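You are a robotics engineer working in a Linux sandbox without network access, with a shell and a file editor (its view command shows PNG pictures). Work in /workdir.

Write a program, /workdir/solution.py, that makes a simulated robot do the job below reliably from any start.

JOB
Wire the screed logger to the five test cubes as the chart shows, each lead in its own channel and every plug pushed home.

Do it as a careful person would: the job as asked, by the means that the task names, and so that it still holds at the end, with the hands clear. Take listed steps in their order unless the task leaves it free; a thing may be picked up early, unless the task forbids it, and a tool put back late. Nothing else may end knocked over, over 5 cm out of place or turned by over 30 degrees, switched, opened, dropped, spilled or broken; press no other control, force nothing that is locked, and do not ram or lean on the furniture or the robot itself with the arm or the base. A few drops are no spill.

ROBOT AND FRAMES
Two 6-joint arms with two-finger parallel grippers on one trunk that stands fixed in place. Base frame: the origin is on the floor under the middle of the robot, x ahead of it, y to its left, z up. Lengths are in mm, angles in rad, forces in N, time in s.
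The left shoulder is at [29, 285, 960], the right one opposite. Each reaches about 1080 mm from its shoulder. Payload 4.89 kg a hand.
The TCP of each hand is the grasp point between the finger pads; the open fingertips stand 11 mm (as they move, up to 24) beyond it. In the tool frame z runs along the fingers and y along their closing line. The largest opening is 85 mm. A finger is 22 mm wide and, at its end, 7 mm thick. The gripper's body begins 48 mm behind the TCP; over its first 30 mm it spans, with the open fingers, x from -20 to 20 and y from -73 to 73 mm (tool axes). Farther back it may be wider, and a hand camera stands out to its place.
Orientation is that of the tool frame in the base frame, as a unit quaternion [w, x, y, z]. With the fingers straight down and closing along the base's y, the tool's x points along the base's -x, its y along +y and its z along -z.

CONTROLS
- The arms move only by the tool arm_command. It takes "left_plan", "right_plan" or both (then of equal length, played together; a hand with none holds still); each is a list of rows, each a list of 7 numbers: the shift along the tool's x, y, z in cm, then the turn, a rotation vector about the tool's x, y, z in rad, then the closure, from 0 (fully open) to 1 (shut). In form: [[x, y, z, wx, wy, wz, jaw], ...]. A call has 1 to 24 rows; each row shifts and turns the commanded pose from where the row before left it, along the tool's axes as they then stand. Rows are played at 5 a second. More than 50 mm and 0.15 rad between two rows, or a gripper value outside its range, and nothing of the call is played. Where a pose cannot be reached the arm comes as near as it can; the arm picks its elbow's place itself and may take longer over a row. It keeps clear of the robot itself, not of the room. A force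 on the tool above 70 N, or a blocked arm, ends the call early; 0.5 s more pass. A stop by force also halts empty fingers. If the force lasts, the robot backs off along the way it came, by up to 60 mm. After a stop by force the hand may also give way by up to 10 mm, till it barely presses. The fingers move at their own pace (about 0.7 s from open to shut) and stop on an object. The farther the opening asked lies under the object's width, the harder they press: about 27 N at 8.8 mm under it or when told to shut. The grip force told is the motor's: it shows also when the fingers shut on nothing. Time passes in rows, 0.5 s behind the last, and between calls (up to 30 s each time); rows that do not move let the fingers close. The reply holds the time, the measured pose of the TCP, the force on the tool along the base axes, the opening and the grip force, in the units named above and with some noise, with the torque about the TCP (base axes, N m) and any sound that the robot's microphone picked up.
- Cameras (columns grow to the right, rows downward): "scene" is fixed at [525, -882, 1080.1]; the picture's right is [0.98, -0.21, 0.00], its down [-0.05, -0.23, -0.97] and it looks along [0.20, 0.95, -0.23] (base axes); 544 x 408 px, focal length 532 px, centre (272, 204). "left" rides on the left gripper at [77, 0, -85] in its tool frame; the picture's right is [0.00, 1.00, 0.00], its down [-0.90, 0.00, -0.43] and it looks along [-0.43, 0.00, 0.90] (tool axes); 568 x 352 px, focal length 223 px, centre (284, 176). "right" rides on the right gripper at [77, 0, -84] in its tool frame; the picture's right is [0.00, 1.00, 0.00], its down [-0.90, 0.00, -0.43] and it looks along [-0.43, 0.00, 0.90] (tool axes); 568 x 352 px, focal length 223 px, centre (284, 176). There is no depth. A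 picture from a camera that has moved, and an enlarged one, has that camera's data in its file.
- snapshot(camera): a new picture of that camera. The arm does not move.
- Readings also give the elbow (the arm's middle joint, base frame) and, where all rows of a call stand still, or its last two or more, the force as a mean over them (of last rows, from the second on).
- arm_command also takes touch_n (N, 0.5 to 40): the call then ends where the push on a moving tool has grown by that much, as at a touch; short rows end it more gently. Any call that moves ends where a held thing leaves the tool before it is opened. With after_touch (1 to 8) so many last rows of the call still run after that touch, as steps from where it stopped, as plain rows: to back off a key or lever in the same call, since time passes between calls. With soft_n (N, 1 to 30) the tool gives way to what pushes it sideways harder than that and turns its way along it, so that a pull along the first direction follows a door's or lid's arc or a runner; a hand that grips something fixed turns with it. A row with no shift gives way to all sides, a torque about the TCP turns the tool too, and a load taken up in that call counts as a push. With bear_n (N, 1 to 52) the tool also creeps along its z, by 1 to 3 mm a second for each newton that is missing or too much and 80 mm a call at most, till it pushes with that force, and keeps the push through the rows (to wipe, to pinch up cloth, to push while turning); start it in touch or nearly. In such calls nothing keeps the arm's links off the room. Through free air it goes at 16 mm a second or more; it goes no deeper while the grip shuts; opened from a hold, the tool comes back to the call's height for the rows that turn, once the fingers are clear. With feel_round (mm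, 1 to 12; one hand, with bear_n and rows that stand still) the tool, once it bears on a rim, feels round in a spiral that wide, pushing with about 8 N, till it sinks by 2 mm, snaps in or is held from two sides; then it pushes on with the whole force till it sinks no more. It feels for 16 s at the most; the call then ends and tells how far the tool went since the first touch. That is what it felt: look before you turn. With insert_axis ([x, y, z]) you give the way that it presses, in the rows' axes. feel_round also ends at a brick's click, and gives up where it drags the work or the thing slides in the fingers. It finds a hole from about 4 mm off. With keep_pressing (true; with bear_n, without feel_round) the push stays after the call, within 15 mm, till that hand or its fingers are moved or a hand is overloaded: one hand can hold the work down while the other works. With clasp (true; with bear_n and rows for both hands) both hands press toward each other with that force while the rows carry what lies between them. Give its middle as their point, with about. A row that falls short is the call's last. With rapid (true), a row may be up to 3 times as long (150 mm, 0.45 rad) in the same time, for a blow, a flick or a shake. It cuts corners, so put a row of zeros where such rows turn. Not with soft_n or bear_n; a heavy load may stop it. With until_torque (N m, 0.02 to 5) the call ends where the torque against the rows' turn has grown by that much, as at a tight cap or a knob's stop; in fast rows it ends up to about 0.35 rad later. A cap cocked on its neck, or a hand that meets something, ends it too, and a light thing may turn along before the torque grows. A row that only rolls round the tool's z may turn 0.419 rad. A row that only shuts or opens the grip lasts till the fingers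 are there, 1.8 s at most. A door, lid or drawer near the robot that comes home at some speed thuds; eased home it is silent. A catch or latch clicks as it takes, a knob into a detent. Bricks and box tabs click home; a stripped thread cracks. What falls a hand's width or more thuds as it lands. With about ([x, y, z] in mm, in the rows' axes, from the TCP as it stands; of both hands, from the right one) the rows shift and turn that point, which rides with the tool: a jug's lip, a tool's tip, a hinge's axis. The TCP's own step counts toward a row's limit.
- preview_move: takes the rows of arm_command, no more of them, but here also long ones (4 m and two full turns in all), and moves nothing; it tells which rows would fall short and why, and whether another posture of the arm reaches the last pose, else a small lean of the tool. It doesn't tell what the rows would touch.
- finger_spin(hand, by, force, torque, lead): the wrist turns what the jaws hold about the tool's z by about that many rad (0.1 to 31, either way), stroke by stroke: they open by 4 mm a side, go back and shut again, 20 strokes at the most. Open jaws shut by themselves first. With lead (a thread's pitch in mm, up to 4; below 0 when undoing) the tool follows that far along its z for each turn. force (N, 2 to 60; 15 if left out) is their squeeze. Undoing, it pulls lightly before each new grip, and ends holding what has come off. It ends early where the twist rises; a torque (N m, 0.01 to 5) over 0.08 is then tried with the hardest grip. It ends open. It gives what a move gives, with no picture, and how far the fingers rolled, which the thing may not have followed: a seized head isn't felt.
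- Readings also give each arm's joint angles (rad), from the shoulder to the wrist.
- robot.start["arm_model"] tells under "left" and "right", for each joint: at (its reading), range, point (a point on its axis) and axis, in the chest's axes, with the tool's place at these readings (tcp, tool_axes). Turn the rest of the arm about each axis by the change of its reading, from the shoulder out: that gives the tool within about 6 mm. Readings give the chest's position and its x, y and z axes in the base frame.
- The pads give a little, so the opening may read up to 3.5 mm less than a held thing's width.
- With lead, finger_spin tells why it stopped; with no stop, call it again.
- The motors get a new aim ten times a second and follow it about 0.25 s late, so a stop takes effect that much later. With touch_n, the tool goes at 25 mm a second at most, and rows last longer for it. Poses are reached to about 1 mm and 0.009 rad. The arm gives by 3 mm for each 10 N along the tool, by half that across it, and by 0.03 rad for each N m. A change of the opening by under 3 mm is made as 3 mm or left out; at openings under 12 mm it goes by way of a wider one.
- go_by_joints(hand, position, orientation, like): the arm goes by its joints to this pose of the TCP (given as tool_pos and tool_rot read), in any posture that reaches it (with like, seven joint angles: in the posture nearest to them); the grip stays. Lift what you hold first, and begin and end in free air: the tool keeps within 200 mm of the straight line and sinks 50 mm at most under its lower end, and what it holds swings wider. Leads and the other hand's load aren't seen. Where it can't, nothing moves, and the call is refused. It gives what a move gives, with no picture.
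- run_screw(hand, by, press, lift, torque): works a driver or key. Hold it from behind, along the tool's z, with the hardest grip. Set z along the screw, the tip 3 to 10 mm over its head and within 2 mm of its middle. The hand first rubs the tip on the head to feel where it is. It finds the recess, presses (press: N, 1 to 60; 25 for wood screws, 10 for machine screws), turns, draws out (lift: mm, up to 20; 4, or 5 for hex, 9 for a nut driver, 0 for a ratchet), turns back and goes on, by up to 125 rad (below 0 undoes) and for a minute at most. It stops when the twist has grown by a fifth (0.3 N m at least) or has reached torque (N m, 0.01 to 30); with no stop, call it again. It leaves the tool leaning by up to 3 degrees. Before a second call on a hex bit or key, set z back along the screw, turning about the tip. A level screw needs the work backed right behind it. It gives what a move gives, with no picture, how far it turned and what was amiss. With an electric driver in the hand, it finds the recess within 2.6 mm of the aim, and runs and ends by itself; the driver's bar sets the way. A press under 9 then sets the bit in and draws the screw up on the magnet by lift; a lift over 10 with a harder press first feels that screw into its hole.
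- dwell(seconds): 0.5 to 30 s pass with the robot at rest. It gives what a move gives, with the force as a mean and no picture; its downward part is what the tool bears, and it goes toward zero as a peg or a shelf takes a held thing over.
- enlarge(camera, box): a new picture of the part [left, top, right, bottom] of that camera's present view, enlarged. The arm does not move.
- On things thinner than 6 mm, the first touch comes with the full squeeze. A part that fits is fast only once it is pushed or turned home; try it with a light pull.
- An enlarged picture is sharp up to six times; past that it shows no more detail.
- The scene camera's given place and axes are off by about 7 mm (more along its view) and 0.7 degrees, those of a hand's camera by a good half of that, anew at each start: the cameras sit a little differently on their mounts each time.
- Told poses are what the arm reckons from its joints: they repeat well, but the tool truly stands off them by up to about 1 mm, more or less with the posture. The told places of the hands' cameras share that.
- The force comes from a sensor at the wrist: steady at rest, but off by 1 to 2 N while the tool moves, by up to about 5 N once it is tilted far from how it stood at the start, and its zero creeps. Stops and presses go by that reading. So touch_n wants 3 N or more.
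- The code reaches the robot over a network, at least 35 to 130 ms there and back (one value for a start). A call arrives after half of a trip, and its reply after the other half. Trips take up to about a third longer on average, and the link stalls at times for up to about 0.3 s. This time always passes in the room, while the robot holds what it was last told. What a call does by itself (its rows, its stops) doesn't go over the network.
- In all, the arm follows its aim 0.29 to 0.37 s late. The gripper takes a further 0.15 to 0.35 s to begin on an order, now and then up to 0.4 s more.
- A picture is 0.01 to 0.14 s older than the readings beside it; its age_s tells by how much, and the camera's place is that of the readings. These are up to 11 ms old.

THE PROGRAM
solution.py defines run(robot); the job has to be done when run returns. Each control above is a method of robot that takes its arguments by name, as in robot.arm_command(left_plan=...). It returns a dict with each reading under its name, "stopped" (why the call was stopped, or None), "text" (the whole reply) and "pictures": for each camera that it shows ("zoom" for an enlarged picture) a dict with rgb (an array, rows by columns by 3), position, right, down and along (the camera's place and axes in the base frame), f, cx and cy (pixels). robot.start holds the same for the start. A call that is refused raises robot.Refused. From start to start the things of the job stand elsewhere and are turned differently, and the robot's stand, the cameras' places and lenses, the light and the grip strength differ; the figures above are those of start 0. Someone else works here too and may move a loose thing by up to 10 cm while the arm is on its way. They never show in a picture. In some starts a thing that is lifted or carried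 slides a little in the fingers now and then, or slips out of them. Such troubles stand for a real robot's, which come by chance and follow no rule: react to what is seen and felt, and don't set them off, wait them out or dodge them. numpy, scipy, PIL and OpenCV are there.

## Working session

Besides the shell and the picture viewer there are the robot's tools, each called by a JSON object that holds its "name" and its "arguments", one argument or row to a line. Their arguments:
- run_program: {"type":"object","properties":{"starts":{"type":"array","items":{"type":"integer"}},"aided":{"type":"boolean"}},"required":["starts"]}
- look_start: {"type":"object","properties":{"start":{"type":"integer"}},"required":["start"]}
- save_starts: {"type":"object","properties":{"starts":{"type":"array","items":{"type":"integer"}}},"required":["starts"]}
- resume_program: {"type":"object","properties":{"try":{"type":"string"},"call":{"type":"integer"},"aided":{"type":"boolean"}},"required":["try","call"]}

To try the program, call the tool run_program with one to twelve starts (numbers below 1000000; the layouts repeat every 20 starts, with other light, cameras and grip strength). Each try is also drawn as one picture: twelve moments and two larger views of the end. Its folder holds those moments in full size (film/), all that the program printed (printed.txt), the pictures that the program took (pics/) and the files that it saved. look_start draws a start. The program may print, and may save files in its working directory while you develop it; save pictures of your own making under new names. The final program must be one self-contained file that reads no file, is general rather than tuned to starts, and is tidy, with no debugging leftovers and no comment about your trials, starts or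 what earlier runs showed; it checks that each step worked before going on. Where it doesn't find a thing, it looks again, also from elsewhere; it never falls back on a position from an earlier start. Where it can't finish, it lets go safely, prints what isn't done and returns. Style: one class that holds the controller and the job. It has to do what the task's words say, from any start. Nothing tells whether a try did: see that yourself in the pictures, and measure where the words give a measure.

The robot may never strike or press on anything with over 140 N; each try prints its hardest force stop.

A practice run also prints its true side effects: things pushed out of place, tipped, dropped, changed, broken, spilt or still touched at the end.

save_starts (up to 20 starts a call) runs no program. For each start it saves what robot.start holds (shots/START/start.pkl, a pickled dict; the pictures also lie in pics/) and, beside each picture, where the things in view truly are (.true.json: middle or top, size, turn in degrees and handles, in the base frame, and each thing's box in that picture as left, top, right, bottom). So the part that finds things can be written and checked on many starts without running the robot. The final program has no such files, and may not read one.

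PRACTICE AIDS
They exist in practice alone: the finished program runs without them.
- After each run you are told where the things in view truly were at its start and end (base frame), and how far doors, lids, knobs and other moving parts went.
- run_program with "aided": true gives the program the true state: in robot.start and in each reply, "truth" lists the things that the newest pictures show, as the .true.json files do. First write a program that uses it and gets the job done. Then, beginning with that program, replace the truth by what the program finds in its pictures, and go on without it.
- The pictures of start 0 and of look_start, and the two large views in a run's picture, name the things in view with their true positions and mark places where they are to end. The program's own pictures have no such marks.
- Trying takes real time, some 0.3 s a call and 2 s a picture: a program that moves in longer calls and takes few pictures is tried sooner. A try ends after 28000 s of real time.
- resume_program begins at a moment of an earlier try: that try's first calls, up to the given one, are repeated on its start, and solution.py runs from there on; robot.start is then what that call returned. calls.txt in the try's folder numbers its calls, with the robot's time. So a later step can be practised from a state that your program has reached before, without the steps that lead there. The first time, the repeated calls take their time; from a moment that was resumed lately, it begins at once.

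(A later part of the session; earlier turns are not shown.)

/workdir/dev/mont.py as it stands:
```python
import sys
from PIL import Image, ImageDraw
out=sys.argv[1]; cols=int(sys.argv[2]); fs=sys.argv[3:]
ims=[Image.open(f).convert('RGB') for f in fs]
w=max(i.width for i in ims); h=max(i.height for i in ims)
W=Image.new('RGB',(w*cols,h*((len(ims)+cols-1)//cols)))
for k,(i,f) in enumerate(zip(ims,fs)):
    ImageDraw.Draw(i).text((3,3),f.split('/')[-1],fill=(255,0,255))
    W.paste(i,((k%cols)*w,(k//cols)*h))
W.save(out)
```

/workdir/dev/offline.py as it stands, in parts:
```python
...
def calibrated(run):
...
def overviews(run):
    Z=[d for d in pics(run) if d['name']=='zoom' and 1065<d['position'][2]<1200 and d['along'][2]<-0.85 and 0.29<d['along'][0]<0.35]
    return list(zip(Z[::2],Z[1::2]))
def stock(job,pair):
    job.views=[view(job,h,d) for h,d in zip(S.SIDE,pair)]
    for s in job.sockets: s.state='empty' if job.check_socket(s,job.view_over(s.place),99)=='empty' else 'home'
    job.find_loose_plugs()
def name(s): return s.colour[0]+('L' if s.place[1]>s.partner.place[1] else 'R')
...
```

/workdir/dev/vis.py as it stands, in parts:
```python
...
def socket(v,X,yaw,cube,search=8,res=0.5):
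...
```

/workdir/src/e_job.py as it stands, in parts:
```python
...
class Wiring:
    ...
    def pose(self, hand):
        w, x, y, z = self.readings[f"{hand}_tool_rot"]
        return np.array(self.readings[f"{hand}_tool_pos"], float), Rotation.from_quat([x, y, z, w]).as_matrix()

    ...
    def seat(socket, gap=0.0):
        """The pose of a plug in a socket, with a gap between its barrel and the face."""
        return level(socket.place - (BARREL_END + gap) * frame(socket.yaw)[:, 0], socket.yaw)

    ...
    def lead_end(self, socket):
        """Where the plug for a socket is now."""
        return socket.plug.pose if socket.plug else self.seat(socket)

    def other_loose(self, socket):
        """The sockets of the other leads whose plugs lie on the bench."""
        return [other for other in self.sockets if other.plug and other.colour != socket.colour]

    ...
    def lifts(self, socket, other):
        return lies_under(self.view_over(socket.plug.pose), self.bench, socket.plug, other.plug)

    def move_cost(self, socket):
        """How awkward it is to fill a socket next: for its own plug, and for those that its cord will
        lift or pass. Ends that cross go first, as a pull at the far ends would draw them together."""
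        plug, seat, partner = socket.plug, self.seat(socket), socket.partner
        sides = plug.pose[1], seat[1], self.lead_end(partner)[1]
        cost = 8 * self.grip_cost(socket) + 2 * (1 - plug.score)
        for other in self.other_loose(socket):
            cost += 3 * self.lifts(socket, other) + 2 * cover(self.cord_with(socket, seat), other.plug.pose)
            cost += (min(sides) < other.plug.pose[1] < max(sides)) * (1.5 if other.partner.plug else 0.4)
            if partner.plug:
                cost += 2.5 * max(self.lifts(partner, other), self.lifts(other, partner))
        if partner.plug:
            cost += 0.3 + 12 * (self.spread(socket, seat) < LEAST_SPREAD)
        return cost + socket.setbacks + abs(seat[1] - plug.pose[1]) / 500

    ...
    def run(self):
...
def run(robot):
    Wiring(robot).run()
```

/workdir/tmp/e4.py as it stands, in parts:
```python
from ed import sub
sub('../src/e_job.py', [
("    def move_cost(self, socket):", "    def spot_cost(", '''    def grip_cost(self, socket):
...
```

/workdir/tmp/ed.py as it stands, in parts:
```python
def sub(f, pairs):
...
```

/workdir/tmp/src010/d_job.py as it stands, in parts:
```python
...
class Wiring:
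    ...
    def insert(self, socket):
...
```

{"name": "run_program", "arguments": {
  "starts": [516,536,556,576,596,517,537,557,577,519,539,559]
}}

```text
start 516: the program ran to its end; ended at 948 s after 493 calls; force stops 0; side effects: none; picture: runs/046_start516/film.png
truly, at the start (base frame, mm): red lead middle [734.0, 211.0, 744.0]; red plug middle [812.0, 278.0, 747.0], turned -67.0 degrees; red plug middle [836.0, 223.0, 747.0], turned -67.0 degrees; yellow lead middle [611.0, 398.0, 729.0]; yellow plug middle [711.0, 406.0, 747.0], turned -102.0 degrees; yellow plug middle [699.0, 346.0, 747.0], turned -102.0 degrees; blue lead middle [655.0, -179.0, 741.0]; blue plug middle [748.0, -134.0, 747.0], turned -81.0 degrees; blue plug middle [757.0, -192.0, 747.0], turned -81.0 degrees; green lead middle [701.0, 162.0, 743.0]; green plug middle [804.0, 149.0, 747.0], turned -113.0 degrees; green plug middle [779.0, 95.0, 747.0], turned -114.0 degrees; white lead middle [740.0, -83.0, 743.0]; white plug middle [819.0, -18.0, 747.0], turned -67.0 degrees; white plug middle [843.0, -73.0, 747.0], turned -67.0 degrees; cement cube middle [923.0, 274.0, 775.0], turned -90.0 degrees
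truly, at the end (base frame, mm): red lead middle [789.0, 246.0, 756.0]; red plug middle [876.0, 359.0, 775.0], turned -90.0 degrees; red plug middle [876.0, 136.0, 775.0], turned -90.0 degrees; yellow lead middle [782.0, 186.0, 756.0]; yellow plug middle [876.0, 273.0, 775.0], turned -90.0 degrees; yellow plug middle [876.0, 98.0, 775.0], turned -90.0 degrees; blue lead middle [785.0, -47.0, 758.0]; blue plug middle [876.0, 59.0, 775.0], turned -89.0 degrees; blue plug middle [876.0, -154.0, 775.0], turned -90.0 degrees; green lead middle [781.0, 111.0, 756.0]; green plug middle [876.0, 196.0, 775.0], turned -90.0 degrees; green plug middle [876.0, 22.0, 775.0], turned -90.0 degrees; white lead middle [780.0, -46.0, 755.0]; white plug middle [876.0, -16.0, 775.0], turned -90.0 degrees; white plug middle [876.0, -76.0, 775.0], turned -90.0 degrees; dark stain pot middle [713.0, 665.0, 763.0], turned -90.0 degrees
[493 t948] END hhhhhhhhhh >rR wL bL wR bR gL rR yR rL yL gR @31 gR

start 536: the program ran to its end; ended at 844 s after 464 calls; force stops 0; side effects: none; picture: runs/046_start536/film.png
truly, at the start (base frame, mm): red lead middle [734.0, 211.0, 744.0]; red plug middle [812.0, 278.0, 747.0], turned -67.0 degrees; red plug middle [836.0, 223.0, 747.0], turned -67.0 degrees; yellow lead middle [611.0, 398.0, 729.0]; yellow plug middle [711.0, 406.0, 747.0], turned -102.0 degrees; yellow plug middle [699.0, 346.0, 747.0], turned -102.0 degrees; blue lead middle [655.0, -179.0, 741.0]; blue plug middle [748.0, -134.0, 747.0], turned -81.0 degrees; blue plug middle [757.0, -192.0, 747.0], turned -81.0 degrees; green lead middle [701.0, 162.0, 743.0]; green plug middle [804.0, 149.0, 747.0], turned -113.0 degrees; green plug middle [779.0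, 95.0, 747.0], turned -114.0 degrees; white lead middle [740.0, -83.0, 743.0]; white plug middle [819.0, -18.0, 747.0], turned -67.0 degrees; white plug middle [843.0, -73.0, 747.0], turned -67.0 degrees; mortar cube middle [923.0, -154.0, 775.0], turned -90.0 degrees
truly, at the end (base frame, mm): red lead middle [793.0, 230.0, 764.0]; red plug middle [876.0, 359.0, 775.0], turned -90.0 degrees; red plug middle [876.0, 135.0, 775.0], turned -90.0 degrees; yellow lead middle [781.0, 184.0, 760.0]; yellow plug middle [876.0, 274.0, 775.0], turned -90.0 degrees; yellow plug middle [876.0, 97.0, 775.0], turned -90.0 degrees; blue lead middle [785.0, -45.0, 760.0]; blue plug middle [876.0, 59.0, 775.0], turned -90.0 degrees; blue plug middle [876.0, -154.0, 775.0], turned -90.0 degrees; green lead middle [795.0, 98.0, 760.0]; green plug middle [876.0, 196.0, 775.0], turned -90.0 degrees; green plug middle [876.0, 21.0, 775.0], turned -90.0 degrees; white lead middle [780.0, -45.0, 756.0]; white plug middle [876.0, -17.0, 775.0], turned -90.0 degrees; white plug middle [876.0, -76.0, 775.0], turned -90.0 degrees; dark stain pot middle [713.0, 665.0, 763.0], turned -90.0 degrees
[464 t844] END hhhhhhhhhh gL rR gR @12 gR yR rL yL wL bL wR bR

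start 556: the program ran to its end; ended at 860 s after 464 calls; force stops 0; side effects: none; picture: runs/046_start556/film.png
truly, at the start (base frame, mm): red lead middle [734.0, 211.0, 744.0]; red plug middle [812.0, 278.0, 747.0], turned -67.0 degrees; red plug middle [836.0, 223.0, 747.0], turned -67.0 degrees; yellow lead middle [611.0, 398.0, 729.0]; yellow plug middle [711.0, 406.0, 747.0], turned -102.0 degrees; yellow plug middle [699.0, 346.0, 747.0], turned -102.0 degrees; blue lead middle [655.0, -179.0, 741.0]; blue plug middle [748.0, -134.0, 747.0], turned -81.0 degrees; blue plug middle [757.0, -192.0, 747.0], turned -81.0 degrees; green lead middle [701.0, 162.0, 743.0]; green plug middle [804.0, 149.0, 747.0], turned -113.0 degrees; green plug middle [779.0, 95.0, 747.0], turned -114.0 degrees; white lead middle [740.0, -83.0, 743.0]; white plug middle [819.0, -18.0, 747.0], turned -67.0 degrees; white plug middle [843.0, -73.0, 747.0], turned -67.0 degrees; gypsum cube middle [919.0, 359.0, 775.0], turned -86.0 degrees
truly, at the end (base frame, mm): red lead middle [794.0, 228.0, 765.0]; red plug middle [876.0, 359.0, 775.0], turned -90.0 degrees; red plug middle [876.0, 136.0, 775.0], turned -90.0 degrees; yellow lead middle [780.0, 184.0, 763.0]; yellow plug middle [876.0, 274.0, 775.0], turned -90.0 degrees; yellow plug middle [876.0, 98.0, 775.0], turned -90.0 degrees; blue lead middle [786.0, -45.0, 757.0]; blue plug middle [876.0, 59.0, 775.0], turned -89.0 degrees; blue plug middle [876.0, -154.0, 775.0], turned -90.0 degrees; green lead middle [796.0, 98.0, 763.0]; green plug middle [876.0, 195.0, 775.0], turned -90.0 degrees; green plug middle [876.0, 22.0, 775.0], turned -90.0 degrees; white lead middle [781.0, -46.0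, 754.0]; white plug middle [876.0, -16.0, 775.0], turned -90.0 degrees; white plug middle [876.0, -76.0, 775.0], turned -90.0 degrees; dark stain pot middle [713.0, 665.0, 763.0], turned -90.0 degrees
[464 t860] END hhhhhhhhhh gL wL wR bR bL rR gR @12 gR yR rL yL

start 576: the program ran to its end; ended at 836 s after 467 calls; force stops 0; side effects: none; picture: runs/046_start576/film.png
truly, at the start (base frame, mm): red lead middle [734.0, 211.0, 744.0]; red plug middle [812.0, 278.0, 747.0], turned -67.0 degrees; red plug middle [836.0, 223.0, 747.0], turned -67.0 degrees; yellow lead middle [611.0, 398.0, 729.0]; yellow plug middle [711.0, 406.0, 747.0], turned -102.0 degrees; yellow plug middle [699.0, 346.0, 747.0], turned -102.0 degrees; blue lead middle [655.0, -179.0, 741.0]; blue plug middle [748.0, -134.0, 747.0], turned -81.0 degrees; blue plug middle [757.0, -192.0, 747.0], turned -81.0 degrees; green lead middle [701.0, 162.0, 743.0]; green plug middle [804.0, 149.0, 747.0], turned -113.0 degrees; green plug middle [779.0, 95.0, 747.0], turned -114.0 degrees; white lead middle [740.0, -83.0, 743.0]; white plug middle [819.0, -18.0, 747.0], turned -67.0 degrees; white plug middle [843.0, -73.0, 747.0], turned -67.0 degrees; mortar cube middle [923.0, -154.0, 775.0], turned -90.0 degrees
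truly, at the end (base frame, mm): red lead middle [793.0, 229.0, 763.0]; red plug middle [876.0, 358.0, 775.0], turned -89.0 degrees; red plug middle [876.0, 135.0, 775.0], turned -90.0 degrees; yellow lead middle [781.0, 184.0, 760.0]; yellow plug middle [876.0, 274.0, 775.0], turned -90.0 degrees; yellow plug middle [876.0, 97.0, 775.0], turned -90.0 degrees; blue lead middle [785.0, -47.0, 759.0]; blue plug middle [876.0, 59.0, 775.0], turned -90.0 degrees; blue plug middle [876.0, -154.0, 775.0], turned -90.0 degrees; green lead middle [795.0, 98.0, 760.0]; green plug middle [876.0, 196.0, 775.0], turned -90.0 degrees; green plug middle [876.0, 21.0, 775.0], turned -90.0 degrees; white lead middle [780.0, -46.0, 756.0]; white plug middle [876.0, -17.0, 775.0], turned -90.0 degrees; white plug middle [876.0, -76.0, 775.0], turned -90.0 degrees; felt buffer middle [783.0, 620.0, 764.0], turned -90.0 degrees
[467 t836] END hhhhhhhhhh gL rR gR @12 gR yR rL yL wL wR bR bL

start 596: the program ran to its end; ended at 880 s after 471 calls; force stops 0; side effects: none; picture: runs/046_start596/film.png
truly, at the start (base frame, mm): red lead middle [734.0, 211.0, 744.0]; red plug middle [812.0, 278.0, 747.0], turned -67.0 degrees; red plug middle [836.0, 223.0, 747.0], turned -67.0 degrees; yellow lead middle [611.0, 398.0, 729.0]; yellow plug middle [711.0, 406.0, 747.0], turned -102.0 degrees; yellow plug middle [699.0, 346.0, 747.0], turned -102.0 degrees; blue lead middle [655.0, -179.0, 741.0]; blue plug middle [748.0, -134.0, 747.0], turned -81.0 degrees; blue plug middle [757.0, -192.0, 747.0], turned -81.0 degrees; green lead middle [701.0, 162.0, 743.0]; green plug middle [804.0, 149.0, 747.0], turned -113.0 degrees; green plug middle [779.0, 95.0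, 747.0], turned -114.0 degrees; white lead middle [740.0, -83.0, 743.0]; white plug middle [819.0, -18.0, 747.0], turned -67.0 degrees; white plug middle [843.0, -73.0, 747.0], turned -67.0 degrees; dark stain pot middle [713.0, 665.0, 763.0], turned -90.0 degrees
truly, at the end (base frame, mm): red lead middle [794.0, 229.0, 764.0]; red plug middle [876.0, 359.0, 775.0], turned -90.0 degrees; red plug middle [876.0, 136.0, 775.0], turned -90.0 degrees; yellow lead middle [781.0, 185.0, 759.0]; yellow plug middle [876.0, 274.0, 775.0], turned -90.0 degrees; yellow plug middle [876.0, 98.0, 775.0], turned -90.0 degrees; blue lead middle [785.0, -47.0, 759.0]; blue plug middle [876.0, 59.0, 775.0], turned -90.0 degrees; blue plug middle [876.0, -154.0, 775.0], turned -90.0 degrees; green lead middle [807.0, 110.0, 763.0]; green plug middle [876.0, 195.0, 775.0], turned -89.0 degrees; green plug middle [876.0, 22.0, 775.0], turned -90.0 degrees; white lead middle [780.0, -43.0, 756.0]; white plug middle [876.0, -17.0, 775.0], turned -90.0 degrees; white plug middle [876.0, -76.0, 775.0], turned -90.0 degrees; gypsum cube middle [924.0, 359.0, 775.0], turned -90.0 degrees
[471 t880] END hhhhhhhhhh gL rR gR yR rL yL wL >bL bR bL wR

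start 517: the program ran to its end; ended at 945 s after 502 calls; force stops 0; side effects: none; picture: runs/046_start517/film.png
truly, at the start (base frame, mm): red lead middle [603.0, 63.0, 741.0]; red plug middle [710.0, 56.0, 747.0], turned -109.0 degrees; red plug middle [681.0, 1.0, 747.0], turned -113.0 degrees; yellow lead middle [691.0, 82.0, 744.0]; yellow plug middle [784.0, 131.0, 747.0], turned -77.0 degrees; yellow plug middle [792.0, 72.0, 747.0], turned -80.0 degrees; blue lead middle [587.0, -379.0, 738.0]; blue plug middle [685.0, -350.0, 747.0], turned -90.0 degrees; blue plug middle [685.0, -408.0, 747.0], turned -90.0 degrees; green lead middle [675.0, -66.0, 743.0]; green plug middle [777.0, -35.0, 747.0], turned -94.0 degrees; green plug middle [773.0, -94.0, 747.0], turned -94.0 degrees; white lead middle [667.0, -231.0, 743.0]; white plug middle [770.0, -225.0, 747.0], turned -103.0 degrees; white plug middle [756.0, -283.0, 747.0], turned -103.0 degrees; mortar cube middle [865.0, -360.0, 775.0], turned -100.0 degrees
truly, at the end (base frame, mm): red lead middle [739.0, 46.0, 757.0]; red plug middle [826.0, 160.0, 775.0], turned -90.0 degrees; red plug middle [826.0, -64.0, 775.0], turned -90.0 degrees; yellow lead middle [732.0, -15.0, 755.0]; yellow plug middle [826.0, 74.0, 775.0], turned -90.0 degrees; yellow plug middle [826.0, -102.0, 775.0], turned -90.0 degrees; blue lead middle [737.0, -248.0, 759.0]; blue plug middle [826.0, -140.0, 775.0], turned -90.0 degrees; blue plug middle [826.0, -361.0, 775.0], turned -90.0 degrees; green lead middle [731.0, -97.0, 756.0]; green plug middle [826.0, -4.0, 775.0], turned -90.0 degrees; green plug middle [826.0, -178.0, 775.0], turned -90.0 degrees; white lead middle [730.0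, -247.0, 755.0]; white plug middle [826.0, -216.0, 775.0], turned -90.0 degrees; white plug middle [826.0, -276.0, 775.0], turned -90.0 degrees; mortar cube middle [874.0, -361.0, 775.0], turned -90.0 degrees
[502 t944] END hhhhhhhhhh wR wL bL bR >rR @-28 DRAG gR gL rR >rL yR rL yL

start 537: the program ran to its end; ended at 926 s after 510 calls; force stops 0; side effects: none; picture: runs/046_start537/film.png
truly, at the start (base frame, mm): red lead middle [603.0, 63.0, 741.0]; red plug middle [710.0, 56.0, 747.0], turned -109.0 degrees; red plug middle [681.0, 1.0, 747.0], turned -113.0 degrees; yellow lead middle [691.0, 82.0, 744.0]; yellow plug middle [784.0, 131.0, 747.0], turned -77.0 degrees; yellow plug middle [792.0, 72.0, 747.0], turned -80.0 degrees; blue lead middle [587.0, -379.0, 738.0]; blue plug middle [685.0, -350.0, 747.0], turned -90.0 degrees; blue plug middle [685.0, -408.0, 747.0], turned -90.0 degrees; green lead middle [675.0, -66.0, 743.0]; green plug middle [777.0, -35.0, 747.0], turned -94.0 degrees; green plug middle [773.0, -94.0, 747.0], turned -94.0 degrees; white lead middle [667.0, -231.0, 743.0]; white plug middle [770.0, -225.0, 747.0], turned -103.0 degrees; white plug middle [756.0, -283.0, 747.0], turned -103.0 degrees; mortar cube middle [865.0, -360.0, 775.0], turned -100.0 degrees
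truly, at the end (base frame, mm): red lead middle [739.0, 46.0, 756.0]; red plug middle [826.0, 160.0, 775.0], turned -90.0 degrees; red plug middle [826.0, -64.0, 775.0], turned -90.0 degrees; yellow lead middle [732.0, -16.0, 755.0]; yellow plug middle [826.0, 74.0, 775.0], turned -90.0 degrees; yellow plug middle [826.0, -102.0, 775.0], turned -90.0 degrees; blue lead middle [737.0, -248.0, 759.0]; blue plug middle [826.0, -140.0, 775.0], turned -89.0 degrees; blue plug middle [826.0, -361.0, 775.0], turned -90.0 degrees; green lead middle [731.0, -98.0, 756.0]; green plug middle [826.0, -4.0, 775.0], turned -90.0 degrees; green plug middle [826.0, -178.0, 775.0], turned -90.0 degrees; white lead middle [730.0, -246.0, 755.0]; white plug middle [826.0, -216.0, 775.0], turned -90.0 degrees; white plug middle [826.0, -276.0, 775.0], turned -90.0 degrees; mortar cube middle [874.0, -361.0, 775.0], turned -90.0 degrees
[510 t926] END hhhhhhhhhh wR wL bL bR >rR @-28 DRAG gR gL rR >rL yR rL yL

start 557: the program ran to its end; ended at 907 s after 497 calls; force stops 0; side effects: none; picture: runs/046_start557/film.png
truly, at the start (base frame, mm): red lead middle [603.0, 63.0, 741.0]; red plug middle [710.0, 56.0, 747.0], turned -109.0 degrees; red plug middle [681.0, 1.0, 747.0], turned -113.0 degrees; yellow lead middle [691.0, 82.0, 744.0]; yellow plug middle [784.0, 131.0, 747.0], turned -77.0 degrees; yellow plug middle [792.0, 72.0, 747.0], turned -80.0 degrees; blue lead middle [587.0, -379.0, 738.0]; blue plug middle [685.0, -350.0, 747.0], turned -90.0 degrees; blue plug middle [685.0, -408.0, 747.0], turned -90.0 degrees; green lead middle [675.0, -66.0, 743.0]; green plug middle [777.0, -35.0, 747.0], turned -94.0 degrees; green plug middle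 [773.0, -94.0, 747.0], turned -94.0 degrees; white lead middle [667.0, -231.0, 743.0]; white plug middle [770.0, -225.0, 747.0], turned -103.0 degrees; white plug middle [756.0, -283.0, 747.0], turned -103.0 degrees; gypsum cube middle [863.0, 160.0, 775.0], turned -91.0 degrees
truly, at the end (base frame, mm): red lead middle [738.0, 48.0, 757.0]; red plug middle [826.0, 160.0, 775.0], turned -90.0 degrees; red plug middle [826.0, -64.0, 775.0], turned -90.0 degrees; yellow lead middle [732.0, -15.0, 755.0]; yellow plug middle [826.0, 74.0, 775.0], turned -90.0 degrees; yellow plug middle [826.0, -102.0, 775.0], turned -90.0 degrees; blue lead middle [736.0, -248.0, 759.0]; blue plug middle [826.0, -140.0, 775.0], turned -89.0 degrees; blue plug middle [826.0, -361.0, 775.0], turned -91.0 degrees; green lead middle [731.0, -97.0, 756.0]; green plug middle [826.0, -4.0, 775.0], turned -90.0 degrees; green plug middle [826.0, -178.0, 775.0], turned -90.0 degrees; white lead middle [730.0, -247.0, 755.0]; white plug middle [826.0, -216.0, 775.0], turned -90.0 degrees; white plug middle [826.0, -276.0, 775.0], turned -90.0 degrees; felt buffer middle [733.0, 420.0, 764.0], turned -90.0 degrees
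[497 t907] END hhhhhhhhhh wR wL bL bR gR gL rR @12 rR >rL rL yR yL

start 577: the program ran to its end; ended at 943 s after 498 calls; force stops 0; side effects: none; picture: runs/046_start577/film.png
truly, at the start (base frame, mm): red lead middle [603.0, 62.0, 741.0]; red plug middle [711.0, 56.0, 747.0], turned -109.0 degrees; red plug middle [681.0, 1.0, 747.0], turned -113.0 degrees; yellow lead middle [691.0, 82.0, 744.0]; yellow plug middle [784.0, 130.0, 747.0], turned -77.0 degrees; yellow plug middle [792.0, 72.0, 747.0], turned -80.0 degrees; blue lead middle [587.0, -379.0, 738.0]; blue plug middle [684.0, -350.0, 747.0], turned -90.0 degrees; blue plug middle [684.0, -408.0, 747.0], turned -90.0 degrees; green lead middle [675.0, -66.0, 743.0]; green plug middle [777.0, -35.0, 747.0], turned -94.0 degrees; green plug middle [773.0, -95.0, 747.0], turned -94.0 degrees; white lead middle [667.0, -231.0, 743.0]; white plug middle [770.0, -225.0, 747.0], turned -103.0 degrees; white plug middle [756.0, -283.0, 747.0], turned -103.0 degrees; gypsum cube middle [863.0, 160.0, 775.0], turned -91.0 degrees
truly, at the end (base frame, mm): red lead middle [738.0, 48.0, 757.0]; red plug middle [826.0, 159.0, 775.0], turned -90.0 degrees; red plug middle [826.0, -64.0, 775.0], turned -90.0 degrees; yellow lead middle [732.0, -16.0, 756.0]; yellow plug middle [826.0, 74.0, 775.0], turned -90.0 degrees; yellow plug middle [826.0, -102.0, 775.0], turned -90.0 degrees; blue lead middle [736.0, -248.0, 759.0]; blue plug middle [826.0, -140.0, 775.0], turned -90.0 degrees; blue plug middle [826.0, -361.0, 775.0], turned -90.0 degrees; green lead middle [731.0, -97.0, 756.0]; green plug middle [826.0, -4.0, 775.0], turned -90.0 degrees; green plug middle [826.0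, -178.0, 775.0], turned -90.0 degrees; white lead middle [730.0, -247.0, 755.0]; white plug middle [826.0, -216.0, 775.0], turned -90.0 degrees; white plug middle [826.0, -276.0, 775.0], turned -90.0 degrees; mortar cube middle [874.0, -361.0, 775.0], turned -90.0 degrees
[498 t943] END hhhhhhhhhh wR wL bL bR gR gL rR @12 rR >rL rL yR yL

start 519: the program ran to its end; ended at 1120 s after 621 calls; force stops 0; side effects: none; picture: runs/046_start519/film.png
truly, at the start (base frame, mm): red lead middle [658.0, 91.0, 744.0]; red plug middle [753.0, 131.0, 747.0], turned -84.0 degrees; red plug middle [759.0, 70.0, 747.0], turned -84.0 degrees; yellow lead middle [683.0, 186.0, 743.0]; yellow plug middle [760.0, 254.0, 747.0], turned -66.0 degrees; yellow plug middle [785.0, 199.0, 747.0], turned -65.0 degrees; blue lead middle [629.0, -214.0, 742.0]; blue plug middle [731.0, -230.0, 747.0], turned -116.0 degrees; blue plug middle [704.0, -283.0, 747.0], turned -116.0 degrees; green lead middle [678.0, 16.0, 744.0]; green plug middle [780.0, 20.0, 747.0], turned -104.0 degrees; green plug middle [767.0, -38.0, 747.0], turned -105.0 degrees; white lead middle [617.0, -172.0, 743.0]; white plug middle [700.0, -105.0, 747.0], turned -69.0 degrees; white plug middle [715.0, -162.0, 747.0], turned -67.0 degrees; mortar cube middle [873.0, -254.0, 775.0], turned -90.0 degrees
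truly, at the end (base frame, mm): red lead middle [749.0, 151.0, 758.0]; red plug middle [826.0, 251.0, 775.0], turned -89.0 degrees; red plug middle [825.0, 36.0, 775.0], turned -90.0 degrees; yellow lead middle [759.0, 121.0, 760.0]; yellow plug middle [826.0, 174.0, 775.0], turned -90.0 degrees; yellow plug middle [825.0, -2.0, 775.0], turned -91.0 degrees; blue lead middle [735.0, -145.0, 760.0]; blue plug middle [826.0, -41.0, 775.0], turned -89.0 degrees; blue plug middle [826.0, -254.0, 775.0], turned -90.0 degrees; green lead middle [739.0, 25.0, 757.0]; green plug middle [826.0, 95.0, 775.0], turned -89.0 degrees; green plug middle [826.0, -78.0, 775.0], turned -90.0 degrees; white lead middle [730.0, -147.0, 756.0]; white plug middle [826.0, -116.0, 775.0], turned -90.0 degrees; white plug middle [826.0, -176.0, 775.0], turned -90.0 degrees; mortar cube middle [874.0, -254.0, 775.0], turned -90.0 degrees
[622 t1120] END hhhhhhhhhh >bL wR wL gR bL bR >gL rR yR yL rL gL @-20 DRAG !lead is caught.! gL @-20 !lead is caught.! gL @4 gL DRAG gL !lead is caught.! gL

start 539: the program ran to its end; ended at 1174 s after 661 calls; force stops 0; side effects: none; picture: runs/046_start539/film.png
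truly, at the start (base frame, mm): red lead middle [658.0, 91.0, 744.0]; red plug middle [753.0, 131.0, 747.0], turned -84.0 degrees; red plug middle [759.0, 70.0, 747.0], turned -84.0 degrees; yellow lead middle [683.0, 186.0, 743.0]; yellow plug middle [760.0, 254.0, 747.0], turned -66.0 degrees; yellow plug middle [785.0, 199.0, 747.0], turned -65.0 degrees; blue lead middle [629.0, -214.0, 742.0]; blue plug middle [731.0, -230.0, 747.0], turned -116.0 degrees; blue plug middle [704.0, -283.0, 747.0], turned -116.0 degrees; green lead middle [678.0, 16.0, 744.0]; green plug middle [780.0, 20.0, 747.0], turned -104.0 degrees; green plug middle [767.0, -38.0, 747.0], turned -105.0 degrees; white lead middle [617.0, -172.0, 743.0]; white plug middle [700.0, -105.0, 747.0], turned -69.0 degrees; white plug middle [715.0, -162.0, 747.0], turned -67.0 degrees; mortar cube middle [873.0, -254.0, 775.0], turned -90.0 degrees
truly, at the end (base frame, mm): red lead middle [754.0, 152.0, 757.0]; red plug middle [826.0, 251.0, 775.0], turned -89.0 degrees; red plug middle [824.0, 36.0, 775.0], turned -90.0 degrees; yellow lead middle [766.0, 116.0, 764.0]; yellow plug middle [826.0, 174.0, 775.0], turned -90.0 degrees; yellow plug middle [825.0, -3.0, 775.0], turned -90.0 degrees; blue lead middle [735.0, -145.0, 760.0]; blue plug middle [825.0, -41.0, 775.0], turned -89.0 degrees; blue plug middle [826.0, -254.0, 775.0], turned -90.0 degrees; green lead middle [747.0, 35.0, 755.0]; green plug middle [826.0, 96.0, 775.0], turned -90.0 degrees; green plug middle [826.0, -78.0, 775.0], turned -90.0 degrees; white lead middle [730.0, -147.0, 756.0]; white plug middle [826.0, -117.0, 775.0], turned -90.0 degrees; white plug middle [826.0, -176.0, 775.0], turned -90.0 degrees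; mortar cube middle [874.0, -254.0, 775.0], turned -90.0 degrees
[662 t1174] END hhhhhhhhhh >bL wR wL gR bL bR >gL rR yR yL rL gL @-20 DRAG !lead is caught.! sockp sockh gL @-14 DRAG !the plug alone.! gL @-20 DRAG !lead is caught.! gL !the way down.! gL @-14 !lead is caught.! sockp sockh gL @-20 gL

start 559: the program ran to its end; ended at 1134 s after 597 calls; force stops 0; side effects: none; picture: runs/046_start559/film.png
truly, at the start (base frame, mm): red lead middle [658.0, 91.0, 744.0]; red plug middle [753.0, 131.0, 747.0], turned -84.0 degrees; red plug middle [759.0, 70.0, 747.0], turned -84.0 degrees; yellow lead middle [683.0, 186.0, 743.0]; yellow plug middle [760.0, 254.0, 747.0], turned -66.0 degrees; yellow plug middle [785.0, 199.0, 747.0], turned -65.0 degrees; blue lead middle [629.0, -214.0, 742.0]; blue plug middle [731.0, -230.0, 747.0], turned -116.0 degrees; blue plug middle [704.0, -283.0, 747.0], turned -116.0 degrees; green lead middle [678.0, 16.0, 744.0]; green plug middle [780.0, 20.0, 747.0], turned -104.0 degrees; green plug middle [767.0, -38.0, 747.0], turned -105.0 degrees; white lead middle [617.0, -172.0, 743.0]; white plug middle [700.0, -105.0, 747.0], turned -69.0 degrees; white plug middle [715.0, -162.0, 747.0], turned -67.0 degrees; gypsum cube middle [873.0, 252.0, 775.0], turned -90.0 degrees
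truly, at the end (base frame, mm): red lead middle [752.0, 148.0, 758.0]; red plug middle [826.0, 251.0, 775.0], turned -90.0 degrees; red plug middle [825.0, 36.0, 775.0], turned -90.0 degrees; yellow lead middle [766.0, 109.0, 767.0]; yellow plug middle [826.0, 173.0, 775.0], turned -90.0 degrees; yellow plug middle [826.0, -2.0, 775.0], turned -91.0 degrees; blue lead middle [735.0, -145.0, 760.0]; blue plug middle [826.0, -40.0, 775.0], turned -89.0 degrees; blue plug middle [826.0, -254.0, 775.0], turned -90.0 degrees; green lead middle [745.0, 28.0, 755.0]; green plug middle [826.0, 96.0, 775.0], turned -90.0 degrees; green plug middle [826.0, -78.0, 775.0], turned -91.0 degrees; white lead middle [730.0, -147.0, 756.0]; white plug middle [826.0, -116.0, 775.0], turned -90.0 degrees; white plug middle [826.0, -176.0, 775.0], turned -90.0 degrees; mortar cube middle [874.0, -254.0, 775.0], turned -90.0 degrees
[598 t1134] END hhhhhhhhhh >bL wR wL gR bL bR >gL rR yR yL rL gL @-20 DRAG !lead is caught.! gL @-20 DRAG !lead is caught.! gL @-14 !lead is caught.! gL @-20 gL
```

```bash
cd /workdir && grep -H END runs/0[23]*_start*[13579]9/log.txt | cut -c1-230 | awk -F'start' '{split($2,a,"/"); if (a[1]%20==19) print}' | cut -c6-230; grep -e ACT -e '\] state' -e under -e spot runs/046_start559/log.txt | cut -c1-200 | head -52; cat dev/tops2.py | head -20
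```

```text
025_start219/log.txt:[790 t1375] END hhhhhhhhhh >bL wR wL gR bL bR gL >rR !be made out.! >rR @-34 rR @19 !the way down.! yR rL yL !push it aside.! yL @-14 !push it aside.! yL @-20 sockp sockh yL rR @31 !the way down.! rR @-34
025_start239/log.txt:[583 t1046] END hhhhhhhhhh >bL wR wL gR bL bR gL >rR !be made out.! >rR @31 rR !the plug alone.! rR @-14 !lead is caught.! socke sockh rR yR >rL yL rL
029_start219/log.txt:[98 t1168] END hhhhhhhhhh rR @-34 DRAG rR @19 rR
030_start219/log.txt:[169 t1288] END hhhhhhhhhh sockp sockh sockp sockh rR @-34 DRAG rR @12 !push it aside.! rR @19 rR
031_start219/log.txt:[161 t1275] END hhhhhhhhhh rR @-34 DRAG rR @19 rR againyL NOSNAP-FAST againgR NOSNAP-FAST
032_start259/log.txt:[484 t886] END hhhhhhhhhh >bL wR wL gR bL bR gL rR @31 rR yR yL rL
032_start279/log.txt:[484 t904] END hhhhhhhhhh >bL wR wL gR bL bR gL rR @31 rR yR yL rL
034_start319/log.txt:[654 t1201] END hhhhhhhhhh >bL wR wL gR bL bR >gL rR >yL rL gL !lead is caught.! gL !lead is caught.! socke sockh socke sockh socke sockh socke sockh gL @12 yR yL gL
034_start339/log.txt:[507 t916] END hhhhhhhhhh >bL wR wL gR bL bR >gL rR >yL rL gL yR yL
037_start319/log.txt:[163 t1056] END hhhhhhhhhh gL yR yL !the way down.! yL @12 yL
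[81 t116] state eeeeeeeeee r1.00/0.00/6 y1.00/0.00/24 g0.96/0.00/-15 w0.99/0.00/24 b0.99/0.00/-27 r0.98/0.00/6 y1.00/0.00/24 b1.00/0.00/-27 g0.98/0.00/-15 w0.98/0.00/24
[81 t116] under gL<rR:0.8 yR<rL:0.9 bL<wR:0.9
[81 t116] spot bL [ 767.8 -234. ] 1.36
[81 t116] ACT >bL
[107 t168] state eeeeeeeeee r1.00/0.00/6 y1.00/0.00/24 g0.97/0.00/-15 w1.00/0.00/18 b1.00/0.00/-24 r0.97/0.00/6 y1.00/0.00/24 b0.99/0.00/-9 g0.98/0.00/-15 w0.97/0.00/24
[107 t168] under gL<rR:0.9 yR<rL:0.9 bL<wR:0.9
[107 t168] ACT wR
[142 t236] state eeeheeeeee r0.99/0.00/6 y1.00/0.00/24 g0.96/0.00/-12 b1.00/0.00/-24 r0.99/0.00/6 y1.00/0.00/24 b1.00/0.00/-12 g0.99/0.00/-15 w0.97/0.00/42
[142 t236] under gL<rR:0.8 yR<rL:0.9
[142 t236] ACT wL
[177 t303] state eeeheeeeeh r0.99/0.00/6 y1.00/0.00/24 g0.96/0.00/-15 b1.00/0.00/-24 r0.99/0.00/6 y1.00/0.00/24 b0.98/0.00/-12 g0.99/0.00/-15
[177 t303] under gL<rR:0.9 yR<rL:0.9
[177 t303] ACT gR
[212 t371] state eeeheeeehh r1.00/0.00/6 y1.00/0.00/24 g0.96/0.00/-15 b0.99/0.00/-24 r0.99/0.00/9 y1.00/0.00/24 b0.97/0.00/-12
[212 t371] under gL<rR:0.9 yR<rL:0.9
[212 t371] ACT bL
[249 t448] state eeeheeehhh r0.99/0.00/6 y1.00/0.00/24 g0.94/0.00/-15 b0.99/0.00/-81 r0.98/0.00/9 y1.00/0.00/24
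[249 t448] under gL<rR:0.9 yR<rL:0.9
[249 t448] ACT bR
[284 t516] state eeehheehhh r1.00/0.00/6 y1.00/0.00/24 g0.96/0.00/-15 r0.99/0.00/12 y1.00/0.00/24
[284 t516] under gL<rR:0.9 yR<rL:0.9
[284 t516] spot gL [712.8 -24.1] 1.58
[284 t516] ACT >gL
[309 t572] state eeehheehhh r1.00/0.00/18 y1.00/0.00/24 g0.99/0.01/-9 r0.99/0.00/21 y1.00/0.00/24
[309 t572] under gL<rR:0.7 yR<rL:0.7
[309 t572] ACT rR
[343 t638] state eeehhhehhh r1.00/0.00/18 y1.00/0.00/24 g0.99/1.10/9 y1.00/0.00/24
[343 t638] under 
[343 t638] ACT yR
[379 t713] state eeehhhhhhh r0.99/0.00/21 y1.00/0.00/69 g1.00/1.03/6
[379 t713] under 
[379 t713] ACT yL
[414 t779] state ehehhhhhhh r1.00/0.00/21 g1.00/1.01/6
[414 t779] under 
[414 t779] ACT rL
[450 t849] state hhehhhhhhh g0.92/0.25/-24
[450 t849] under 
[450 t849] ACT gL
[479 t902] state hhehhhhhhh g0.91/0.32/-21
[479 t902] under 
[479 t902] ACT gL
[508 t956] state hhehhhhhhh g0.92/0.42/-21
[508 t956] under 
[508 t956] ACT gL
[521 t979] spot gL [767.8  94.8] 0.70
[537 t1017] state hhehhhhhhh g0.91/1.43/-3
[537 t1017] under 
[537 t1017] ACT gL
[550 t1040] spot gL [767.8  95.2] 0.32
[564 t1072] state hhehhhhhhh g0.95/0.00/18
[564 t1072] under 
[564 t1072] ACT gL
import sys,glob,json,cv2,numpy as np
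run,a,b=sys.argv[1],int(sys.argv[2]),int(sys.argv[3]); cols=int(sys.argv[4]) if len(sys.argv)>4 else 3
ims=[]
for j in sorted(glob.glob(f'runs/{run}/pics/*.json'),key=lambda s:int(s.split('/')[-1].split('_')[0])):
    d=json.load(open(j)); n=int(j.split('/')[-1].split('_')[0]); p=d.get('position')
    if p and 1065<p[2]<1200 and p[1]>100 and d['along'][2]<-0.9 and 'zoom' in j:
        ims.append((n,j))
print([n for n,_ in ims])
T=[]
for n,j in ims:
    if a<=n<=b:
        im=cv2.imread(j[:-5]+'.png')[::-1,::-1][:290, 190:530].copy(); cv2.putText(im,str(n),(4,16),0,0.6,(255,0,255),2); T.append(im)
while len(T)%cols: T.append(0*T[0])
cv2.imwrite('tmp/m.png',np.vstack([np.hstack(T[i:i+cols]) for i in range(0,len(T),cols)]))
```

```bash
cd /workdir && python dev/mont.py tmp/m.png 3 runs/046_start559/d0{081,284,309,343,379,414,450,479,564}_Ltop.jpg
```

```text
(no output)
```

View /workdir/tmp/m.png

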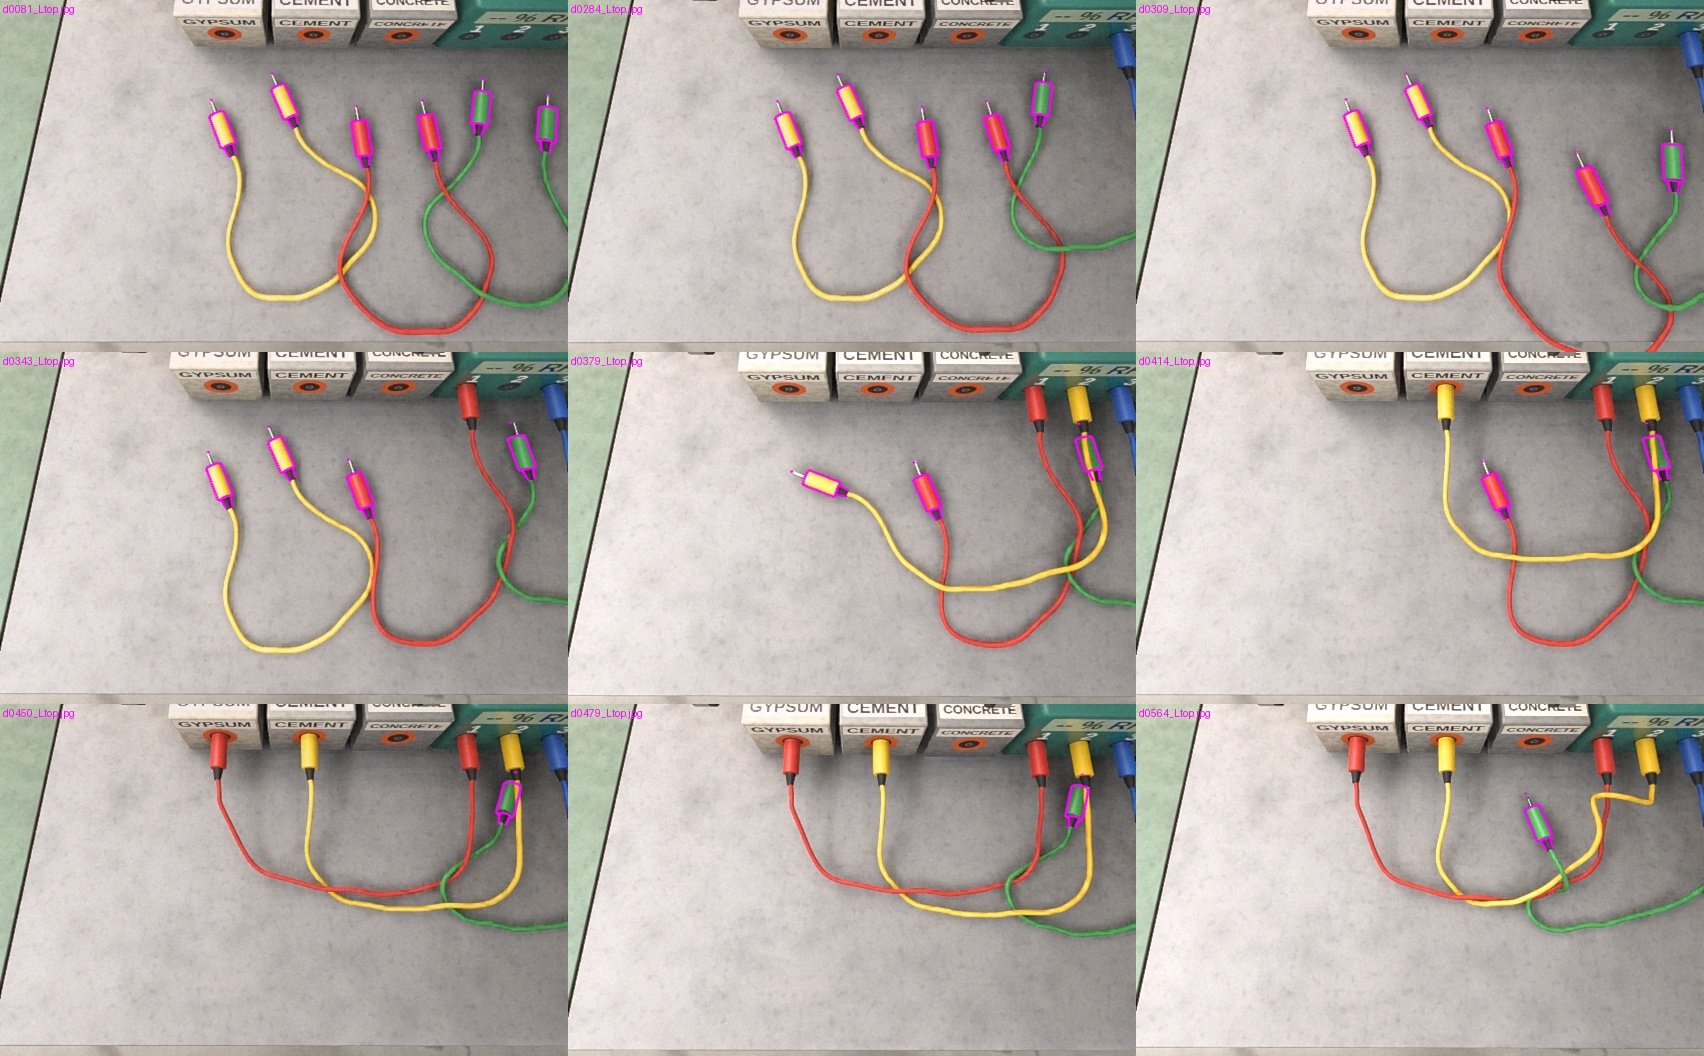

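```bash
cd /workdir && cat dev/offline.py && ls runs | grep -E '^03[89]' | tr '\n' ' '
```

```text
"""Rebuild calibration and overview states of a final-build run from its pics."""
import sys,glob,json,cv2,numpy as np,importlib.util,itertools
from types import SimpleNamespace
def load_src():
    s='\n\n\n'.join(open(f).read() for f in sorted(glob.glob('/workdir/src/[a-z]_*.py'))); g={}
    exec(compile(s,'src','exec'),g); return SimpleNamespace(**g)
S=load_src()
def pics(run):
    out=[]
    for j in sorted(glob.glob(f'/workdir/runs/{run}/pics/*.json'),key=lambda s:int(s.split('/')[-1].split('_')[0])):
        d=json.load(open(j)); n,name=j.split('/')[-1][:-5].split('_',1); d.update(n=int(n),name=name,file=j[:-5]+'.png'); out.append(d)
    return out
def view(job,hand,d):
    d=dict(d,rgb=cv2.imread(d['file'])[...,::-1]); return job.view_of(hand,d)
def calibrated(run):
    job=S.Wiring.__new__(S.Wiring); job.camera_errors={h:np.zeros(6) for h in S.SIDE}; job.snags=[]; job.views=[]
    P=[d for d in pics(run) if d['n']>0 and d['name'] in('left','right')]; it=iter(P)
    def look(hand,*a):
        d=next(it); assert d['name']==hand; return view(job,hand,d)
    job.look=look
    for f in('move','travel','set_opening','take_turn'): setattr(job,f,lambda *a,**k:None)
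    job.calibrate()
    job.sockets=job.cubes+job.channels; names={c[0]:c for c in S.COLOURS}
    for s,c in zip(job.sockets,'rygwbrybgw'): s.colour=names[c]; s.place[0]=job.face
    for s in job.sockets: s.partner=[o for o in job.sockets if o.colour==s.colour and o is not s][0]
    return job
def overviews(run):
    Z=[d for d in pics(run) if d['name']=='zoom' and 1065<d['position'][2]<1200 and d['along'][2]<-0.85 and 0.29<d['along'][0]<0.35]
    return list(zip(Z[::2],Z[1::2]))
def stock(job,pair):
    job.views=[view(job,h,d) for h,d in zip(S.SIDE,pair)]
    for s in job.sockets: s.state='empty' if job.check_socket(s,job.view_over(s.place),99)=='empty' else 'home'
    job.find_loose_plugs()
def name(s): return s.colour[0]+('L' if s.place[1]>s.partner.place[1] else 'R')
def fake_log(run):
    job=calibrated(run); L=[f'[0 t0] cal face {job.face:.2f} bench {job.bench:.2f} y0 {job.channels[2].place[1]:.2f}']
    L+=[f'[0 t0] cube {c.place.round(1)}' for c in job.cubes]+[f'   look 0 {h} {job.camera_errors[h].round(4).tolist()}' for h in S.SIDE]
    calls=[int(l.split()[0]) for l in open(f'/workdir/runs/{run}/calls.txt') if l.split()[-1] in('enlarge','snapshot')]
    at={d['n']:c for d,c in zip([d for d in pics(run) if d['n']>0],calls)}
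    for pair in overviews(run)[:int(sys.argv[2])]:
        stock(job,pair); st=''.join(s.state[0] for s in job.sockets)
        L.append(f"[{at[pair[1]['n']]+1} t0] state {st} pic {pair[0]['n']} "+' '.join(f"{name(s)}:{job.move_cost(s):.1f}/{(g:=job.grip_for(s.plug,job.view_over(s.plug.pose))).station}/{g.cost:.2f}" for s in job.sockets if s.plug)); print(L[-1])
    open(f'/workdir/runs/{run}/log.txt','w').write('\n'.join(L)+'\n')
if __name__=='__main__': fake_log(sys.argv[1])
038_start400 038_start401 038_start402 038_start404 038_start406 038_start407 038_start408 038_start409 038_start410 038_start412 038_start413 038_start415 039_start403 039_start405 039_start411 039_start414 039_start416 039_start417 039_start418 039_start419 039_start52836 039_start640021 039_start77157 039_start913459 
```

```bash
cd /workdir && cp -r src tmp/src046 && cd tmp && python - <<'P'
from ed import sub
sub('../src/e_job.py', [(
'''    def move_cost(self, socket):
''',
'''    def lies_on(self, socket, other):
        """Whether a socket's end of a lead is the upper one where it last crosses another end."""
        return self.lifts(other, socket) > max(0.5, self.lifts(socket, other))

    def twists(self, socket, pose):
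        """The loose ends that a socket's end would come to be wound round if its plug went to a pose.
        Two ends are to change sides only if their sockets ask for it, and by lifting the upper one."""
        wound = []
        for other in self.other_loose(socket):
            side = np.sign(socket.place[1] - other.place[1])
            before, after = (side * (place[1] - other.plug.pose[1]) > 0 for place in (socket.plug.pose, pose))
            if not after if before else self.lies_on(other, socket) if after else self.lies_on(socket, other):
                wound.append(other)
        return wound

    def move_cost(self, socket):
''')])
P
cat > ../dev/twist.py <<'P'
import sys; sys.path.insert(0,'/workdir/dev')
from offline import *
from multiprocessing import Pool
def one(run):
    job=calibrated(run); out=[]; prev=None
    for pair in overviews(run):
        stock(job,pair)
        cur={name(s):(s.state, job.lead_end(s)[1]) for s in job.sockets}
        if prev:
            P,tw,on=prev
            new=[k for k in cur if cur[k][0]=='home' and P[k][0]!='home']
            if new: out.append(new[0]+''.join('*'+t for t in tw.get(new[0],[])))
            else:
                k=max(cur,key=lambda k:abs(cur[k][1]-P[k][1])); out.append(f'>{k}{cur[k][1]-P[k][1]:+.0f}')
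        else:
            order=' '.join(f'{k}{v[1]-job.channels[2].place[1]:.0f}' for k,v in sorted(cur.items(),key=lambda kv:-kv[1][1]))
            ons=' '.join(f'{name(s)}/{name(o)}' for s in job.sockets if s.plug for o in job.other_loose(s) if job.lies_on(s,o))
        tw={name(s):[name(o)+('^' if job.lies_on(o,s) else '_' if job.lies_on(s,o) else '') for o in job.twists(s,job.seat(s))] for s in job.sockets if s.plug}
        prev=cur,tw,None
    return f'{run[-3:]}: {order} | {ons}\n      '+' '.join(out)
if __name__=='__main__':
    with Pool(6) as p:
        for r in p.imap(one,sys.argv[1:]): print(r,flush=True)
P
cd .. && nproc && time OMP_NUM_THREADS=1 python dev/twist.py $(ls runs | grep -E '^03[89]_start4[01][0-9]$' | sort -t t -k3)
```

```text
2
400: yL348 yR294 rL203 rR145 gL40 gR-18 wL-86 wR-145 bL-194 bR-253 | rL/yR bL/wR
      wL gR bL bR wR rR gL yR >rL-11 yL rL
401: yL355 yR297 rL200 rR143 gL37 gR-22 wL-100 wR-160 bL-194 bR-259 | wR/bL
      gR gL rR wL rL yR >yL-67 yL wR*bL_ bL bR
402: yL384 yR324 rL190 rR130 gL50 gR-9 wL-57 wR-117 bL-224 bR-281 | wL/gR
      wR wL gR bL bR rL rR gL yR >yL-60 yL
403: yL373 yR316 rL207 rR150 gL64 gR15 wL-68 wR-127 bL-198 bR-258 | rR/gL bL/wR
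      rL >rR-35 rR*gL_ gL gR yR >yL-35 yL wR wL bL bR
404: yL394 yR335 rL217 rR159 gL106 gR47 wL-74 wR-134 bL-265 bR-324 | 
      wR wL gR bL bR gL rR rL yR >yL-54 yL
405: yL301 yR242 rL177 rR122 gL53 gR-4 wL-54 wR-107 bL-254 bR-309 | yR/rL
      wR wL gR bL bR >gL-31 rR gL yR yL rL
406: yL383 yR328 rL189 rR140 gL52 gR-2 wL-94 wR-145 bL-222 bR-277 | rR/gL
      wL wR gR bL bR rL rR gL yR >yL-60 yL
407: yL403 yR347 rL252 rR192 gL26 gR-51 wL-107 wR-168 bL-223 bR-280 | 
      gR gL rR rL yR yL wL wR bL bR
408: yL365 yR307 rL250 rR198 gL129 gR69 wL-47 wR-106 bL-178 bR-232 | gL/rR wR/bL
      gL*rR_ wR*bL_ >bL+53 bR wL bL gR rR rL yR >yL-61 yL
409: yL365 yR311 rL196 rR138 gL72 gR17 wL-51 wR-109 bL-239 bR-298 | 
      wR wL gR bL bR >gL-50 rR gL >yL+3 rL yR >yL-51 yL
410: yL403 yR351 rL244 rR188 gL106 gR53 wL-28 wR-83 bL-219 bR-278 | gL/rR
      gL*rR_ wR rL rR wL gR bL bR yR yL
411: yL344 yR288 rL188 rR132 gL54 gR3 wL-43 wR-98 bL-238 bR-290 | gR/wL
      wR gR*wL_ >gL+33 rR >wL+38 wL gL bL bR >yR+0 yR yL rL
412: yL346 yR287 rL199 rR139 gL75 gR25 wL-45 wR-104 bL-222 bR-280 | 
      wR wL gR bL bR >rR-106 >gL+56 rR gL yR >yL-17 yL rL
413: yL395 yR340 rL213 rR152 gL61 gR2 wL-51 wR-108 bL-254 bR-310 | 
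      wR wL gR bL bR rL rR gL yR >yL-51 yL
414: yL350 yR293 rL224 rR164 gL63 gR7 wL-34 wR-94 bL-217 bR-273 | gR/wL
      wR wL gR bL bR >rR+13 gL >rR-121 rR yR rL yL
415: yL345 yR289 rL214 rR157 gL83 gR28 wL-46 wR-106 bL-204 bR-255 | wL/gR
      wR wL gR gL rR bL bR >rL-37 yR yL rL
416: yL347 yR289 rL218 rR163 gL90 gR37 wL-76 wR-132 bL-194 bR-251 | gL/rR bL/wR
      wL gR >gL+21 gL*rR_ rR wR bR yR rL yL bL >rL+0 >rL+0 >rL+0
417: yL271 yR212 rL197 rR144 gL106 gR46 wL-81 wR-141 bL-209 bR-267 | rR/gL
      wR wL bL bR gR gL >rR-50 rR >rL-29 rL yR yL
418: yL345 yR290 rL238 rR178 gL82 gR23 wL-80 wR-141 bL-261 bR-320 | yR/rL
      wR wL gR gL rR bL bR yR >rL-107 yL
419: yL294 yR240 rL172 rR111 gL61 gR4 wL-63 wR-121 bL-188 bR-241 | rL/yR wR/bL rR/gL
      >bL-7 wR*bL_ wL gR bL bR >gL-47 rR*gL_ >yL+24 rL gL yR yL
real	3m14.822s
user	6m13.411s
sys	0m1.625s
```

```bash
cd /workdir && cat > tmp/first.py <<'P'
import sys; sys.path.insert(0,'/workdir/dev')
from offline import *
T=[]
for n,k in ((401,1),(403,0),(408,0),(408,1),(410,0),(411,1),(416,0),(417,0),(419,1)):
    run=glob.glob(f'runs/03[89]_start{n}')[0].split('/')[1]
    im=cv2.imread(overviews(run)[0][k]['file'])[::-1,::-1].copy(); cv2.putText(im,str(n),(4,16),0,0.6,(255,0,255),2); T.append(im)
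cv2.imwrite('tmp/m.png',np.vstack([np.hstack(T[i:i+3]) for i in range(0,9,3)]))
P
python tmp/first.py
```

```text
(no output)
```

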